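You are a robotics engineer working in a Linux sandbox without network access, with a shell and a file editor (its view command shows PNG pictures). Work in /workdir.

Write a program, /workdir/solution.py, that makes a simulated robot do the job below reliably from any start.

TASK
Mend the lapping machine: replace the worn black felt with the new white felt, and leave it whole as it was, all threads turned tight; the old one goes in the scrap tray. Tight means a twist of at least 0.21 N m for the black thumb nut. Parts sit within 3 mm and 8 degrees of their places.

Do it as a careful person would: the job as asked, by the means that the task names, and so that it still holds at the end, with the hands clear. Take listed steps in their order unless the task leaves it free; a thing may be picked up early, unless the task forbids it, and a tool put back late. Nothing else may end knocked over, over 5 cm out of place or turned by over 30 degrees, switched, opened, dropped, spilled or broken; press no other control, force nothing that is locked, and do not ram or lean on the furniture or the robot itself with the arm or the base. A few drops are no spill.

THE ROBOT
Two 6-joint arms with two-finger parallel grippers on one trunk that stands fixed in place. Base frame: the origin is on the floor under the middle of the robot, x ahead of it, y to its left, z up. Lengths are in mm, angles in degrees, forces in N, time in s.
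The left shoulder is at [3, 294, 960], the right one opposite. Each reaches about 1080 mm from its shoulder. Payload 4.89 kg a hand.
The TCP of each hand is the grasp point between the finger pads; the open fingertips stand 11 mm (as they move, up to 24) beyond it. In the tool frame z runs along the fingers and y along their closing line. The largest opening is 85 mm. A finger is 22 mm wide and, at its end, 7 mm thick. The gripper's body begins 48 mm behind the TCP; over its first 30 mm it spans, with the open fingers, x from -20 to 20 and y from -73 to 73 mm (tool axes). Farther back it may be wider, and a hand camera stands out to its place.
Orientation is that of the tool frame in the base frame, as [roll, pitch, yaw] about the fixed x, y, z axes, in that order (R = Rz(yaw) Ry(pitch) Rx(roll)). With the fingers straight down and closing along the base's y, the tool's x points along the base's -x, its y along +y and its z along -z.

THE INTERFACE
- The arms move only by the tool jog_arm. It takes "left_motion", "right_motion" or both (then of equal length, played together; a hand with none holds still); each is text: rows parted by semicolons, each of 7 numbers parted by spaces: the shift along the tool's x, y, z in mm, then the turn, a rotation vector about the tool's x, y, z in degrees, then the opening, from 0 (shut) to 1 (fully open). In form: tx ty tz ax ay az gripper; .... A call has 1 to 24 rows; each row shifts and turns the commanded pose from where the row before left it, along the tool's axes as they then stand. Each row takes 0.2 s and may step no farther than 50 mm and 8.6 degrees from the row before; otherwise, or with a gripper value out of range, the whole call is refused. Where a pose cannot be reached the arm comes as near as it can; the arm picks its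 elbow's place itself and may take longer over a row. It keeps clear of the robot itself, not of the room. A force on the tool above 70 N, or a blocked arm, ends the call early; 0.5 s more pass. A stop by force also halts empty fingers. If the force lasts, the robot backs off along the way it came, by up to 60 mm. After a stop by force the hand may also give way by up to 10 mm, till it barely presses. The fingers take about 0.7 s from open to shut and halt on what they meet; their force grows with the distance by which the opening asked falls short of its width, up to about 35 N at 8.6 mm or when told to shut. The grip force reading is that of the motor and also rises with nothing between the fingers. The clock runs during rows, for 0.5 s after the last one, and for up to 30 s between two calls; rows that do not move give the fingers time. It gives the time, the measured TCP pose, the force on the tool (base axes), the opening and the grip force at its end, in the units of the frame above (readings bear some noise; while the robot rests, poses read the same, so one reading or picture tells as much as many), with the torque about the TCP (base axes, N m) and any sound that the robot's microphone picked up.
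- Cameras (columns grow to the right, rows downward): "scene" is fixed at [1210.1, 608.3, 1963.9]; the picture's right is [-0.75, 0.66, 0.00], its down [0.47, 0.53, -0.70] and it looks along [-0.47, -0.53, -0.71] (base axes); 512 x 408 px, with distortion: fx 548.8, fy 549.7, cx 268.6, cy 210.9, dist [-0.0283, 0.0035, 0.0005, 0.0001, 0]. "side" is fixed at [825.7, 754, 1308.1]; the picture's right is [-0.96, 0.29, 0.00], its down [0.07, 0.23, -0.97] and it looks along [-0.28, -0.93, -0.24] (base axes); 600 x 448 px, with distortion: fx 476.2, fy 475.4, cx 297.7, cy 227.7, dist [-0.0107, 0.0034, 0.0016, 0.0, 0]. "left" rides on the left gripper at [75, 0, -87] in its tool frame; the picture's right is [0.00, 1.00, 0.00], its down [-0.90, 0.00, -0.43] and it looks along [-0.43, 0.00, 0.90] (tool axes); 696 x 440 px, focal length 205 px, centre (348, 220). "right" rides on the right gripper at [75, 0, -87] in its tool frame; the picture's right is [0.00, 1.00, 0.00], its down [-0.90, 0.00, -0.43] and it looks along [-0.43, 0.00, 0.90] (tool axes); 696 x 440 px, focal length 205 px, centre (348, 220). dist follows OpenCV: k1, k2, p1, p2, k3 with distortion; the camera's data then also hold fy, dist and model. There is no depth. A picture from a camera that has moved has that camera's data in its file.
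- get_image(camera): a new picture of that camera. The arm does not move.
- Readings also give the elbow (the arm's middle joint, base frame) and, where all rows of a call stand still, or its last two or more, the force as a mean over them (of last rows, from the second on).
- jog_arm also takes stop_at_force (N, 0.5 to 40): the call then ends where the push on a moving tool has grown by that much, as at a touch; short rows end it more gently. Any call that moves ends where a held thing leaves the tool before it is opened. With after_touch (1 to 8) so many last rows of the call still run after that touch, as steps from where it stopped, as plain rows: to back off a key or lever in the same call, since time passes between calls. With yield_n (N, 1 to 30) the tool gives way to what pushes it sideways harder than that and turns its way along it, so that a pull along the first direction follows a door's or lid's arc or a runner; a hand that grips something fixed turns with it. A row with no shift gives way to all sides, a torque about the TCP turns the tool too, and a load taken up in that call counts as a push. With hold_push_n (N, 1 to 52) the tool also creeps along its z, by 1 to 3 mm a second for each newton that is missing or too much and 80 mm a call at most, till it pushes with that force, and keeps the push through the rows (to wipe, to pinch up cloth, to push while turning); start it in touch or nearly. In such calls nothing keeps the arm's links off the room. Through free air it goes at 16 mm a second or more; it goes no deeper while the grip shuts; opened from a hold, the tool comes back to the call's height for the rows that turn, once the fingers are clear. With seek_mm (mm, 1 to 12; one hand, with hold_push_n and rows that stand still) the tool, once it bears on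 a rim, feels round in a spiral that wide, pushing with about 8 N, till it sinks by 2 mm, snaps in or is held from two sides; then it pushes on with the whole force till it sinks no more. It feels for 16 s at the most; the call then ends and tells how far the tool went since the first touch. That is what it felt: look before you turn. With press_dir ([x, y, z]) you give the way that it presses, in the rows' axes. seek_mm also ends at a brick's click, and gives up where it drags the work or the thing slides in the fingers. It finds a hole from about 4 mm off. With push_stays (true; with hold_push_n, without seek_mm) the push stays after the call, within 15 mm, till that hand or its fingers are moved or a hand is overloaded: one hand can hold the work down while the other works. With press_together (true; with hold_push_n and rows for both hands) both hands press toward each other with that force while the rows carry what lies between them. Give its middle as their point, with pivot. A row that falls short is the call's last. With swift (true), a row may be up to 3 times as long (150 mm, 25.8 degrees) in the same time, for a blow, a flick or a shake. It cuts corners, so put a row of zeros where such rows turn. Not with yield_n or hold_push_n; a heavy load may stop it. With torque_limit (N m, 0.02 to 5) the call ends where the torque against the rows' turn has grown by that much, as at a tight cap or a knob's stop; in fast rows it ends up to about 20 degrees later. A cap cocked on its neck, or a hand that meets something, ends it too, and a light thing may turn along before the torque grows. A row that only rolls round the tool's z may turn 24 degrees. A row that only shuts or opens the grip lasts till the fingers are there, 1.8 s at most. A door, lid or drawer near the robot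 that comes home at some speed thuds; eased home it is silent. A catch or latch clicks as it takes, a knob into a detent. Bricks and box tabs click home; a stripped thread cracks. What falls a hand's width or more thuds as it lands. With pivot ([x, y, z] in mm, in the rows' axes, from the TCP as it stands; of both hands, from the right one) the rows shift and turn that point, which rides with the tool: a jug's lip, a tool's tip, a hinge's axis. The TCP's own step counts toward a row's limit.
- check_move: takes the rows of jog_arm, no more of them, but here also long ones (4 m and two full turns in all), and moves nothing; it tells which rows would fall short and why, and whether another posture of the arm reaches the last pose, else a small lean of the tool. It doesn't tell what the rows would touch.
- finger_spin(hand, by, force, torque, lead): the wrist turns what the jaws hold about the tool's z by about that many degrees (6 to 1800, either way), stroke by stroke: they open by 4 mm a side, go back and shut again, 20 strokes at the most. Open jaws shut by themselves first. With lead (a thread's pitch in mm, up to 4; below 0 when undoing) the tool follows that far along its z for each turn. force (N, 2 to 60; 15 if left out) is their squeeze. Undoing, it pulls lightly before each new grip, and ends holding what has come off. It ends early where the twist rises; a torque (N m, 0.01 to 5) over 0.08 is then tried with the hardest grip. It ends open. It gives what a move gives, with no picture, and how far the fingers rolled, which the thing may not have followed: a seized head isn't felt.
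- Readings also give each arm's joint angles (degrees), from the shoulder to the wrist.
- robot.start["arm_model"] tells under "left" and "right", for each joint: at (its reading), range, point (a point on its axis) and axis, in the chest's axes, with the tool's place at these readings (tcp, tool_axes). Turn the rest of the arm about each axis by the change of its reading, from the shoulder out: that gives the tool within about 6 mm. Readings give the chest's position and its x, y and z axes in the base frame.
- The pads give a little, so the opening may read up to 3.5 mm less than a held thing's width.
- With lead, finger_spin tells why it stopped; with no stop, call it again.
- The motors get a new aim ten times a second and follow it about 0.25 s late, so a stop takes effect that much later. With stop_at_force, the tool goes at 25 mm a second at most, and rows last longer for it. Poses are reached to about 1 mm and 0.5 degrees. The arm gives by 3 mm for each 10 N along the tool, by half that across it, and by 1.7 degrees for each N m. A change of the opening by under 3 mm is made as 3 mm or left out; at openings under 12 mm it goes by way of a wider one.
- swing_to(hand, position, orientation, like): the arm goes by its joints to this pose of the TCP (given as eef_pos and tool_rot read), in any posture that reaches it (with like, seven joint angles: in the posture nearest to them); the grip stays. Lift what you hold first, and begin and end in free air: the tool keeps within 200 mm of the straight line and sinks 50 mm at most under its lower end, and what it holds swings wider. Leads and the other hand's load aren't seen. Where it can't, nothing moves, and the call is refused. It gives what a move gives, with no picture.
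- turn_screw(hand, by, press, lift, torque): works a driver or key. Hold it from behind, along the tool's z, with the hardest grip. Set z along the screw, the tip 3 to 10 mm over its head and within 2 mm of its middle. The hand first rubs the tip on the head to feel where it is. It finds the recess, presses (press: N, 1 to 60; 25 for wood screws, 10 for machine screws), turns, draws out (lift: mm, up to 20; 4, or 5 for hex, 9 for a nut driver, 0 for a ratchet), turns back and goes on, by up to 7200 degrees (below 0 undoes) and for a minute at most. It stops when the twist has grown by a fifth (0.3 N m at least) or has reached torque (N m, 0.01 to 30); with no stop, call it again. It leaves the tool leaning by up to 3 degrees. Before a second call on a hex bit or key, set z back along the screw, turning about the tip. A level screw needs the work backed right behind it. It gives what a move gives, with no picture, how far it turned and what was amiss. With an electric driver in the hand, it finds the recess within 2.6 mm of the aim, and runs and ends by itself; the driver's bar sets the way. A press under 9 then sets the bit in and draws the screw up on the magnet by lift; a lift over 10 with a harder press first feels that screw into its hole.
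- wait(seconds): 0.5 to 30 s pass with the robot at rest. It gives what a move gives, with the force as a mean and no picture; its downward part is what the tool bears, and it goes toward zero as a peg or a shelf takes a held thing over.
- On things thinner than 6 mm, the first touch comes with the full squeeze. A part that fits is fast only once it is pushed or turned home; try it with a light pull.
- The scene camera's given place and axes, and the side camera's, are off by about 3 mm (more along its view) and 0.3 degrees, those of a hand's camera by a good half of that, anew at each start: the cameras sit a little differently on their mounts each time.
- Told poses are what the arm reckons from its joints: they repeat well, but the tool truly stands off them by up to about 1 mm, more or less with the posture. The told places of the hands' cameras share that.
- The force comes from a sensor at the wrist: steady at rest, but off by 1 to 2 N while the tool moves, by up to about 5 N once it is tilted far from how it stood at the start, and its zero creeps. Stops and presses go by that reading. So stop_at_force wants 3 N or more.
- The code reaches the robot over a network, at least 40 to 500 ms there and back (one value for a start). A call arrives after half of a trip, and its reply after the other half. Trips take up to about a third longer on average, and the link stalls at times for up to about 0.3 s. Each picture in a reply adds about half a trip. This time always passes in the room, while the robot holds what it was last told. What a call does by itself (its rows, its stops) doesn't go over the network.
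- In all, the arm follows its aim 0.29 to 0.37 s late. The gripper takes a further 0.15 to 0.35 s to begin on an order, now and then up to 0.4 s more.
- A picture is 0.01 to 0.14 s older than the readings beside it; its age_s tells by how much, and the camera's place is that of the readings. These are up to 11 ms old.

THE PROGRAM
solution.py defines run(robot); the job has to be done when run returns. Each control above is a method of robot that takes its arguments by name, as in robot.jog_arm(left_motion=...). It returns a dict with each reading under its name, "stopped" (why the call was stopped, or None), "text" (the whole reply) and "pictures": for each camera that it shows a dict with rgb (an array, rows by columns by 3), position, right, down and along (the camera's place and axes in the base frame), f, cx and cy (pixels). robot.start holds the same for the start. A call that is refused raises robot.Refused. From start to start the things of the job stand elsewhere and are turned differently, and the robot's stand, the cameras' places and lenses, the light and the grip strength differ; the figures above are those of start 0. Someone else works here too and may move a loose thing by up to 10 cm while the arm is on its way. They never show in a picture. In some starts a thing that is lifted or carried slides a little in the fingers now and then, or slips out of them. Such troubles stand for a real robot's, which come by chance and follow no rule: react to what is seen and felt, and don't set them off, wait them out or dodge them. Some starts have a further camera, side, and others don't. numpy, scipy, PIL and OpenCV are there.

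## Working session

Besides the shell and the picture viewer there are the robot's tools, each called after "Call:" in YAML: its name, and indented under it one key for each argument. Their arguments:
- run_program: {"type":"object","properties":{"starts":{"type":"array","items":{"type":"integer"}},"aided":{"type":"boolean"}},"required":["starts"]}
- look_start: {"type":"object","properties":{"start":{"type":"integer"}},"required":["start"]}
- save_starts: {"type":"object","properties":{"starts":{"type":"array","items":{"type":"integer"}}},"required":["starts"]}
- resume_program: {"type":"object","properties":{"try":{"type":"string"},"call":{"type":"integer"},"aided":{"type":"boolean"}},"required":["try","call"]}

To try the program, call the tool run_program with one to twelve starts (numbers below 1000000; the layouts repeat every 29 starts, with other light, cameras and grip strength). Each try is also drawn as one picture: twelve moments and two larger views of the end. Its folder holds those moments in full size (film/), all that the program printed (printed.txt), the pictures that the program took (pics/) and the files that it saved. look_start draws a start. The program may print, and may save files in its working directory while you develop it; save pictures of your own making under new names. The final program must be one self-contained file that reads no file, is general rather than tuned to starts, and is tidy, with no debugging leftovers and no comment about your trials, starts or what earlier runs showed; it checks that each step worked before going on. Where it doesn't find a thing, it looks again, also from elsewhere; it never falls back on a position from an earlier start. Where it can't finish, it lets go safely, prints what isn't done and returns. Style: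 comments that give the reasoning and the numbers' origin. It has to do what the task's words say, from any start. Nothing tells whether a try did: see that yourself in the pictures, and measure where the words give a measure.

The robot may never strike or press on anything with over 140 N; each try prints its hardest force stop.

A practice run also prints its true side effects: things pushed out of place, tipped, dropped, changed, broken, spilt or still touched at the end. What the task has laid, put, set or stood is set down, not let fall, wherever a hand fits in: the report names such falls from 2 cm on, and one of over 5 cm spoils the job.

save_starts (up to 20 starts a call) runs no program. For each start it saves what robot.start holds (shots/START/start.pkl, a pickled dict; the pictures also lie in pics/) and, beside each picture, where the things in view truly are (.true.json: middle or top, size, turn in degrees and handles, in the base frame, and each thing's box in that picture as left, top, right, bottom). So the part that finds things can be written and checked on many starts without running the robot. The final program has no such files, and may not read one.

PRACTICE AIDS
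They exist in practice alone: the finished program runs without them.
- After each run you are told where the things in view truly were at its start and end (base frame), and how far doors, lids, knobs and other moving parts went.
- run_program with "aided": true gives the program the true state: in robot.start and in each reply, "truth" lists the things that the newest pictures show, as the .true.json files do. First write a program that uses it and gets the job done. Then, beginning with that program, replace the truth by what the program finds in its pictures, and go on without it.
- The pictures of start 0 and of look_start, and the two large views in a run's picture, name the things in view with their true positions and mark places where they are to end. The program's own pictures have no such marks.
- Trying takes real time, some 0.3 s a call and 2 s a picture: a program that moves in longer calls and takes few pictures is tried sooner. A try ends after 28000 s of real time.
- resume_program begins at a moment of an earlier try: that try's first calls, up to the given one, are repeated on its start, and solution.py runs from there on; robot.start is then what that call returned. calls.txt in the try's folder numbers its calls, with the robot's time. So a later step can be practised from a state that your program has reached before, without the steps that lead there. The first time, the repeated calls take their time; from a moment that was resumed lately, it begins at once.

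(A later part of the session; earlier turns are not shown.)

View /workdir/v/m222b.png

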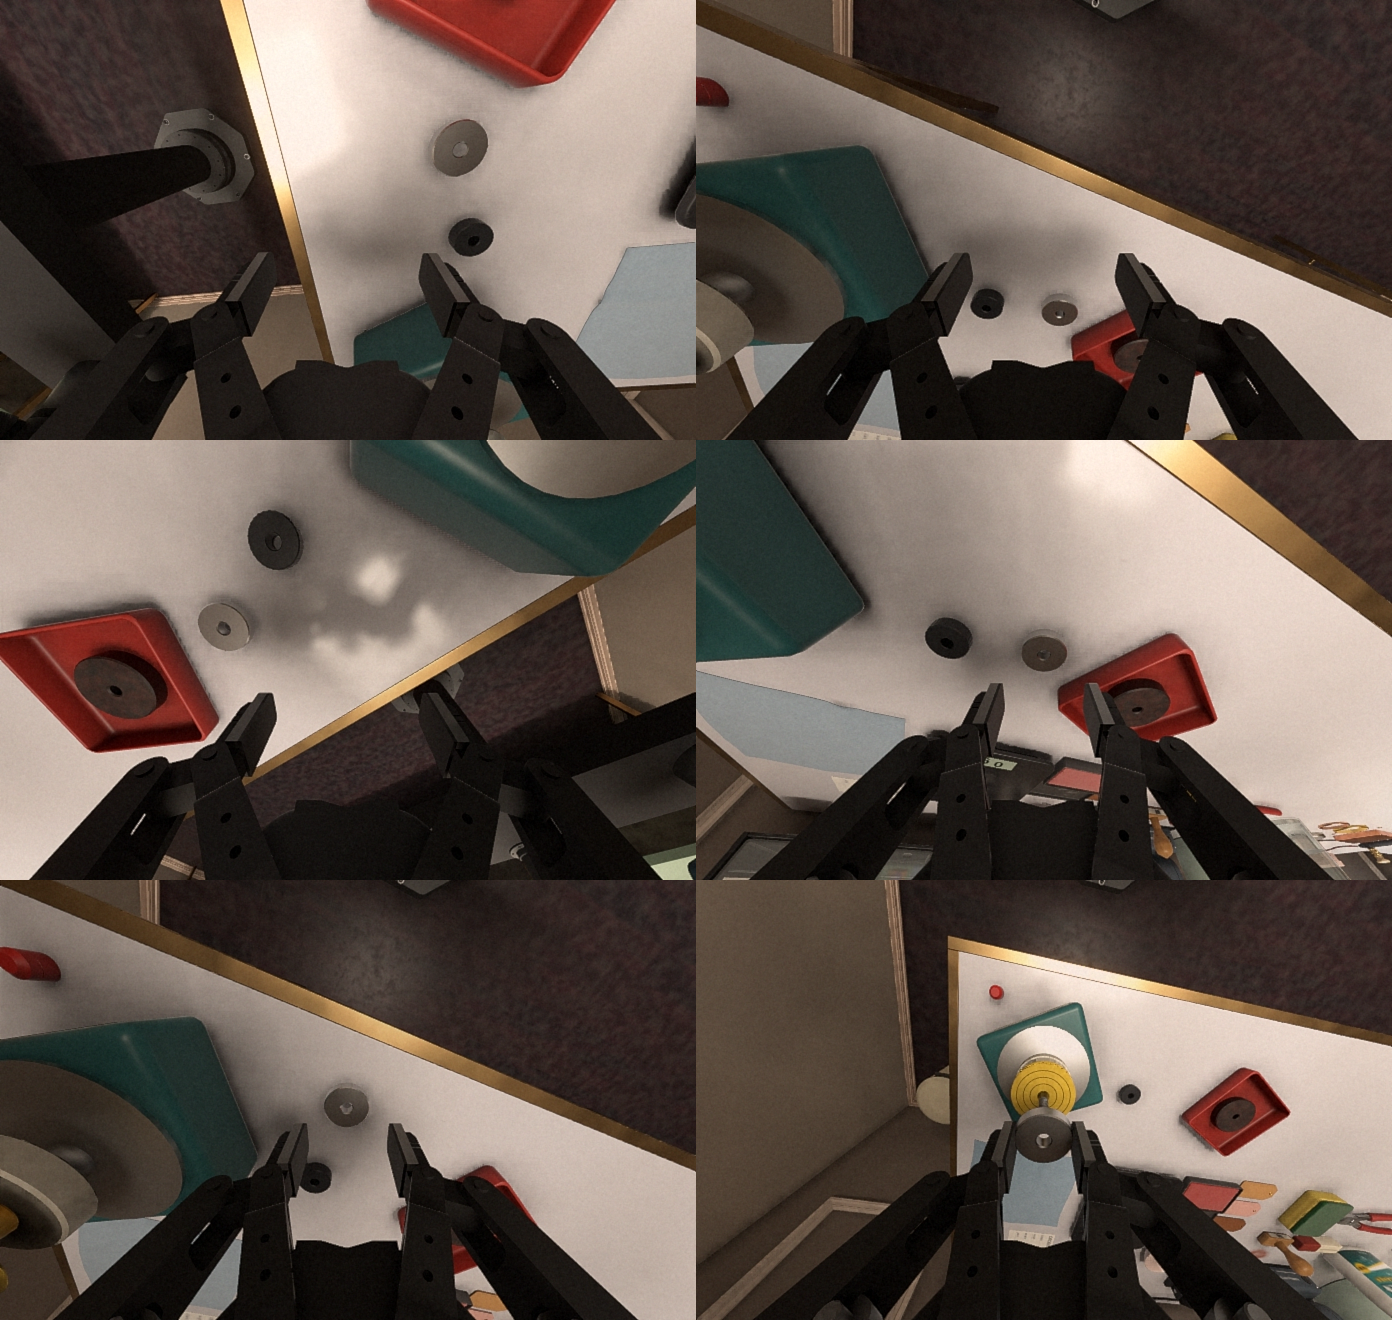

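Call:
run_program:
  starts: [224,225,226,227,228]
  aided: false

```text
start 224: the program ran to its end; ended at 657 s after 335 calls; force stops 0; side effects: none; picture: runs/035_start224/film.png
truly, at the start (base frame, mm): lapping machine middle [756.0, -164.0, 1022.0], turned -117.0 degrees; white felt middle [742.0, 8.0, 947.0], turned -110.0 degrees; brass spacer middle [756.0, -164.0, 1044.0], turned -117.0 degrees; yellow cotton mop middle [756.0, -164.0, 1059.0], turned -117.0 degrees; clamp flange middle [756.0, -164.0, 1071.0], turned -117.0 degrees; black thumb nut middle [756.0, -164.0, 1083.0], turned -117.0 degrees; red spindle cap middle [756.0, -164.0, 1104.0], turned -117.0 degrees; worn black felt middle [756.0, -164.0, 1029.0], turned -117.0 degrees; scrap tray top [759.0, 166.0, 944.0], turned -71.0 degrees
truly, at the end (base frame, mm): lapping machine middle [756.0, -164.0, 1022.0], turned -117.0 degrees; white felt middle [756.0, -164.0, 1029.0], turned -143.0 degrees; brass spacer middle [757.0, -164.0, 1044.0], turned -117.0 degrees; yellow cotton mop middle [756.0, -164.0, 1059.0], turned -113.0 degrees; clamp flange middle [756.0, -164.0, 1071.0], turned -122.0 degrees; black thumb nut middle [756.0, -164.0, 1083.0], turned 138.0 degrees; red spindle cap middle [756.0, -164.0, 1104.0], turned -113.0 degrees; worn black felt middle [762.0, 166.0, 951.0], turned -61.0 degrees; scrap tray top [759.0, 166.0, 944.0], turned -71.0 degrees; scrap tray middle [759.0, 166.0, 952.0], turned -71.0 degrees; bench scale tare button middle [934.0, 10.0, 959.0], slid to -0.0 (shut 0.0, open 2.0); bench scale middle [1020.0, 65.0, 949.0], turned -90.0 degrees; polishing cloth middle [1008.0, -147.0, 941.0], its own corners [[908.0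, -43.0, 941.0], [902.0, -241.0, 941.0], [1101.0, -247.0, 941.0], [1107.0, -50.0, 941.0]], 100% lying open; ink pad middle [985.0, 213.0, 948.0], turned -90.0 degrees
truly, parts that move: bench scale tare button slides from 0 (shut) to 2 (open) mm: -0 at the start, -0 to -0 on the way, -0 at the end
the clamp flange has slipped out of the fingers; looking again

start 225: the program ran to its end; ended at 674 s after 307 calls; force stops 0; side effects: none; picture: runs/035_start225/film.png
truly, at the start (base frame, mm): lapping machine middle [748.0, -224.0, 1022.0], turned -84.0 degrees; white felt middle [689.0, -44.0, 947.0], turned -92.0 degrees; brass spacer middle [748.0, -224.0, 1044.0], turned -84.0 degrees; yellow cotton mop middle [748.0, -224.0, 1059.0], turned -84.0 degrees; clamp flange middle [748.0, -224.0, 1071.0], turned -84.0 degrees; black thumb nut middle [748.0, -224.0, 1083.0], turned -84.0 degrees; red spindle cap middle [748.0, -224.0, 1104.0], turned -84.0 degrees; worn black felt middle [748.0, -224.0, 1029.0], turned -84.0 degrees; scrap tray top [795.0, 94.0, 944.0], turned -75.0 degrees
truly, at the end (base frame, mm): lapping machine middle [748.0, -224.0, 1022.0], turned -84.0 degrees; white felt middle [747.0, -224.0, 1029.0], turned -107.0 degrees; brass spacer middle [748.0, -224.0, 1044.0], turned -81.0 degrees; yellow cotton mop middle [748.0, -224.0, 1059.0], turned -84.0 degrees; clamp flange middle [748.0, -224.0, 1071.0], turned -84.0 degrees; black thumb nut middle [748.0, -224.0, 1083.0], turned 175.0 degrees; red spindle cap middle [748.0, -224.0, 1104.0], turned -85.0 degrees; worn black felt middle [798.0, 96.0, 951.0], turned -28.0 degrees; scrap tray top [795.0, 94.0, 944.0], turned -75.0 degrees; scrap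 tray middle [795.0, 94.0, 952.0], turned -75.0 degrees; bench scale tare button middle [934.0, -40.0, 959.0], slid to -0.0 (shut 0.0, open 2.0); polishing cloth middle [1008.0, -197.0, 941.0], its own corners [[908.0, -93.0, 941.0], [902.0, -291.0, 941.0], [1101.0, -297.0, 941.0], [1107.0, -100.0, 941.0]], 100% lying open; bench scale middle [1020.0, 15.0, 949.0], turned -90.0 degrees; ink pad middle [985.0, 163.0, 948.0], turned -90.0 degrees
truly, parts that move: bench scale tare button slides from 0 (shut) to 2 (open) mm: -0 at the start, -0 to -0 on the way, -0 at the end; second drawer slides from 0 (shut) to 475 (open) mm: 0 at the start, 0 to 0 on the way, 0 at the end

start 226: the program ran to its end; ended at 631 s after 315 calls; force stops 0; side effects: none; picture: runs/035_start226/film.png
truly, at the start (base frame, mm): lapping machine middle [698.0, -60.0, 1022.0], turned -66.0 degrees; white felt middle [678.0, 65.0, 947.0], turned -101.0 degrees; brass spacer middle [698.0, -60.0, 1044.0], turned -66.0 degrees; yellow cotton mop middle [698.0, -60.0, 1059.0], turned -66.0 degrees; clamp flange middle [698.0, -60.0, 1071.0], turned -66.0 degrees; black thumb nut middle [698.0, -60.0, 1083.0], turned -66.0 degrees; red spindle cap middle [698.0, -60.0, 1104.0], turned -66.0 degrees; worn black felt middle [698.0, -60.0, 1029.0], turned -66.0 degrees; scrap tray top [715.0, 233.0, 944.0], turned -75.0 degrees
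truly, at the end (base frame, mm): lapping machine middle [698.0, -60.0, 1022.0], turned -66.0 degrees; white felt middle [698.0, -60.0, 1029.0], turned -68.0 degrees; brass spacer middle [698.0, -61.0, 1044.0], turned -66.0 degrees; yellow cotton mop middle [698.0, -61.0, 1059.0], turned -65.0 degrees; clamp flange middle [698.0, -60.0, 1071.0], turned -66.0 degrees; black thumb nut middle [698.0, -60.0, 1083.0], turned -169.0 degrees; red spindle cap middle [698.0, -60.0, 1104.0], turned -65.0 degrees; worn black felt middle [714.0, 233.0, 951.0], turned -38.0 degrees; scrap tray top [716.0, 233.0, 944.0], turned -75.0 degrees; scrap tray middle [716.0, 233.0, 952.0], turned -75.0 degrees; bench scale tare button middle [834.0, 60.0, 959.0], slid to -0.0 (shut 0.0, open 2.0); bench scale middle [920.0, 115.0, 949.0], turned -90.0 degrees; ink pad middle [885.0, 263.0, 948.0], turned -90.0 degrees; polishing cloth middle [908.0, -97.0, 941.0], its own corners [[808.0, 6.0, 941.0], [802.0, -191.0, 941.0], [1001.0, -197.0, 941.0], [1007.0, 0.0, 941.0]], 100% lying open; tan leather gift tag middle [825.0, 365.0, 941.0], turned -90.0 degrees
truly, parts that move: bench scale tare button slides from 0 (shut) to 2 (open) mm: -0 at the start, -0 to -0 on the way, -0 at the end

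start 227: the program ran to its end; ended at 727 s after 329 calls; force stops 0; side effects: none; picture: runs/035_start227/film.png
truly, at the start (base frame, mm): lapping machine middle [704.0, -274.0, 1022.0], turned -115.0 degrees; white felt middle [777.0, -98.0, 947.0], turned -104.0 degrees; brass spacer middle [704.0, -274.0, 1044.0], turned -115.0 degrees; yellow cotton mop middle [704.0, -274.0, 1059.0], turned -115.0 degrees; clamp flange middle [704.0, -274.0, 1071.0], turned -115.0 degrees; black thumb nut middle [704.0, -274.0, 1083.0], turned -115.0 degrees; red spindle cap middle [704.0, -274.0, 1104.0], turned -115.0 degrees; worn black felt middle [704.0, -274.0, 1029.0], turned -115.0 degrees; scrap tray top [681.0, 25.0, 944.0], turned -67.0 degrees; scrap tray middle [681.0, 25.0, 952.0], turned -67.0 degrees
truly, at the end (base frame, mm): lapping machine middle [704.0, -274.0, 1022.0], turned -115.0 degrees; white felt middle [704.0, -274.0, 1029.0], turned -118.0 degrees; brass spacer middle [705.0, -274.0, 1044.0], turned -122.0 degrees; yellow cotton mop middle [705.0, -274.0, 1059.0], turned -111.0 degrees; clamp flange middle [705.0, -274.0, 1071.0], turned -121.0 degrees; black thumb nut middle [704.0, -274.0, 1083.0], turned 142.0 degrees; red spindle cap middle [704.0, -274.0, 1104.0], turned -116.0 degrees; worn black felt middle [680.0, 28.0, 951.0], turned -46.0 degrees; scrap tray top [681.0, 25.0, 944.0], turned -67.0 degrees; scrap tray middle [681.0, 25.0, 952.0], turned -67.0 degrees; bench scale tare button middle [884.0, -90.0, 959.0], slid to -0.0 (shut 0.0, open 2.0); polishing cloth middle [958.0, -247.0, 941.0], its own corners [[858.0, -143.0, 941.0], [852.0, -341.0, 941.0], [1051.0, -347.0, 941.0], [1057.0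, -150.0, 941.0]], 100% lying open; bench scale middle [970.0, -35.0, 949.0], turned -90.0 degrees; ink pad middle [935.0, 113.0, 948.0], turned -90.0 degrees
truly, parts that move: bench scale tare button slides from 0 (shut) to 2 (open) mm: -0 at the start, -0 to -0 on the way, -0 at the end
the brass spacer has slipped out of the fingers; looking again

start 228: the program ran to its end; ended at 646 s after 305 calls; force stops 0; side effects: none; picture: runs/035_start228/film.png
truly, at the start (base frame, mm): lapping machine middle [668.0, -266.0, 1022.0], turned -84.0 degrees; white felt middle [692.0, -91.0, 947.0], turned -92.0 degrees; brass spacer middle [668.0, -266.0, 1044.0], turned -84.0 degrees; yellow cotton mop middle [668.0, -266.0, 1059.0], turned -84.0 degrees; clamp flange middle [668.0, -266.0, 1071.0], turned -84.0 degrees; black thumb nut middle [668.0, -266.0, 1083.0], turned -84.0 degrees; red spindle cap middle [668.0, -266.0, 1104.0], turned -84.0 degrees; worn black felt middle [668.0, -266.0, 1029.0], turned -84.0 degrees; scrap tray top [726.0, 80.0, 944.0], turned -86.0 degrees
truly, at the end (base frame, mm): lapping machine middle [668.0, -266.0, 1022.0], turned -84.0 degrees; white felt middle [668.0, -265.0, 1029.0], turned -107.0 degrees; brass spacer middle [668.0, -266.0, 1044.0], turned -85.0 degrees; yellow cotton mop middle [668.0, -265.0, 1059.0], turned -84.0 degrees; clamp flange middle [668.0, -265.0, 1071.0], turned -83.0 degrees; black thumb nut middle [668.0, -266.0, 1083.0], turned 174.0 degrees; red spindle cap middle [668.0, -266.0, 1104.0], turned -87.0 degrees; worn black felt middle [728.0, 80.0, 951.0], turned -38.0 degrees; scrap tray top [726.0, 80.0, 944.0], turned -86.0 degrees; bench scale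 tare button middle [834.0, -90.0, 959.0], slid to -0.0 (shut 0.0, open 2.0); scrap tray middle [726.0, 80.0, 952.0], turned -86.0 degrees; polishing cloth middle [908.0, -247.0, 941.0], its own corners [[808.0, -143.0, 941.0], [802.0, -341.0, 941.0], [1001.0, -347.0, 941.0], [1007.0, -150.0, 941.0]], 100% lying open; bench scale middle [920.0, -35.0, 949.0], turned -90.0 degrees; ink pad middle [885.0, 113.0, 948.0], turned -90.0 degrees
truly, parts that move: bench scale tare button slides from 0 (shut) to 2 (open) mm: -0 at the start, -0 to -0 on the way, -0 at the end
```

```bash
cd /workdir && cmp solution.py runs/035_start228/solution.py && cmp solution.py runs/033_start200/solution.py && echo same && grep -c . runs/03[345]_*/printed.txt | grep -v ':0' && grep -n "^import\|^from" solution.py && tail -15 solution.py
```

```text
same
runs/033_start201/printed.txt:1
runs/033_start209/printed.txt:1
runs/034_start215/printed.txt:1
runs/034_start216/printed.txt:1
runs/034_start217/printed.txt:1
runs/034_start220/printed.txt:1
runs/034_start222/printed.txt:1
runs/035_start224/printed.txt:1
runs/035_start227/printed.txt:1
13:from collections import namedtuple
14:from dataclasses import dataclass, replace
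16:import cv2
17:import numpy as np
18:from scipy.optimize import least_squares
19:from scipy.spatial.transform import Rotation
        self.travel(self.lookouts()[0])


def run(robot):
    job = Job(robot)
    try:
        job.work()
    except (Trouble, robot.Refused) as trouble:
        left = ", ".join(f"{put.__name__} the {part.name}" for part, put in job.steps)
        print(f"Stopped: {trouble}. Still to do: {left}.")
    try:
        if job.bench:
            job.leave()
    except (Trouble, robot.Refused) as trouble:
        print(f"The hand is not clear: {trouble}.")
```

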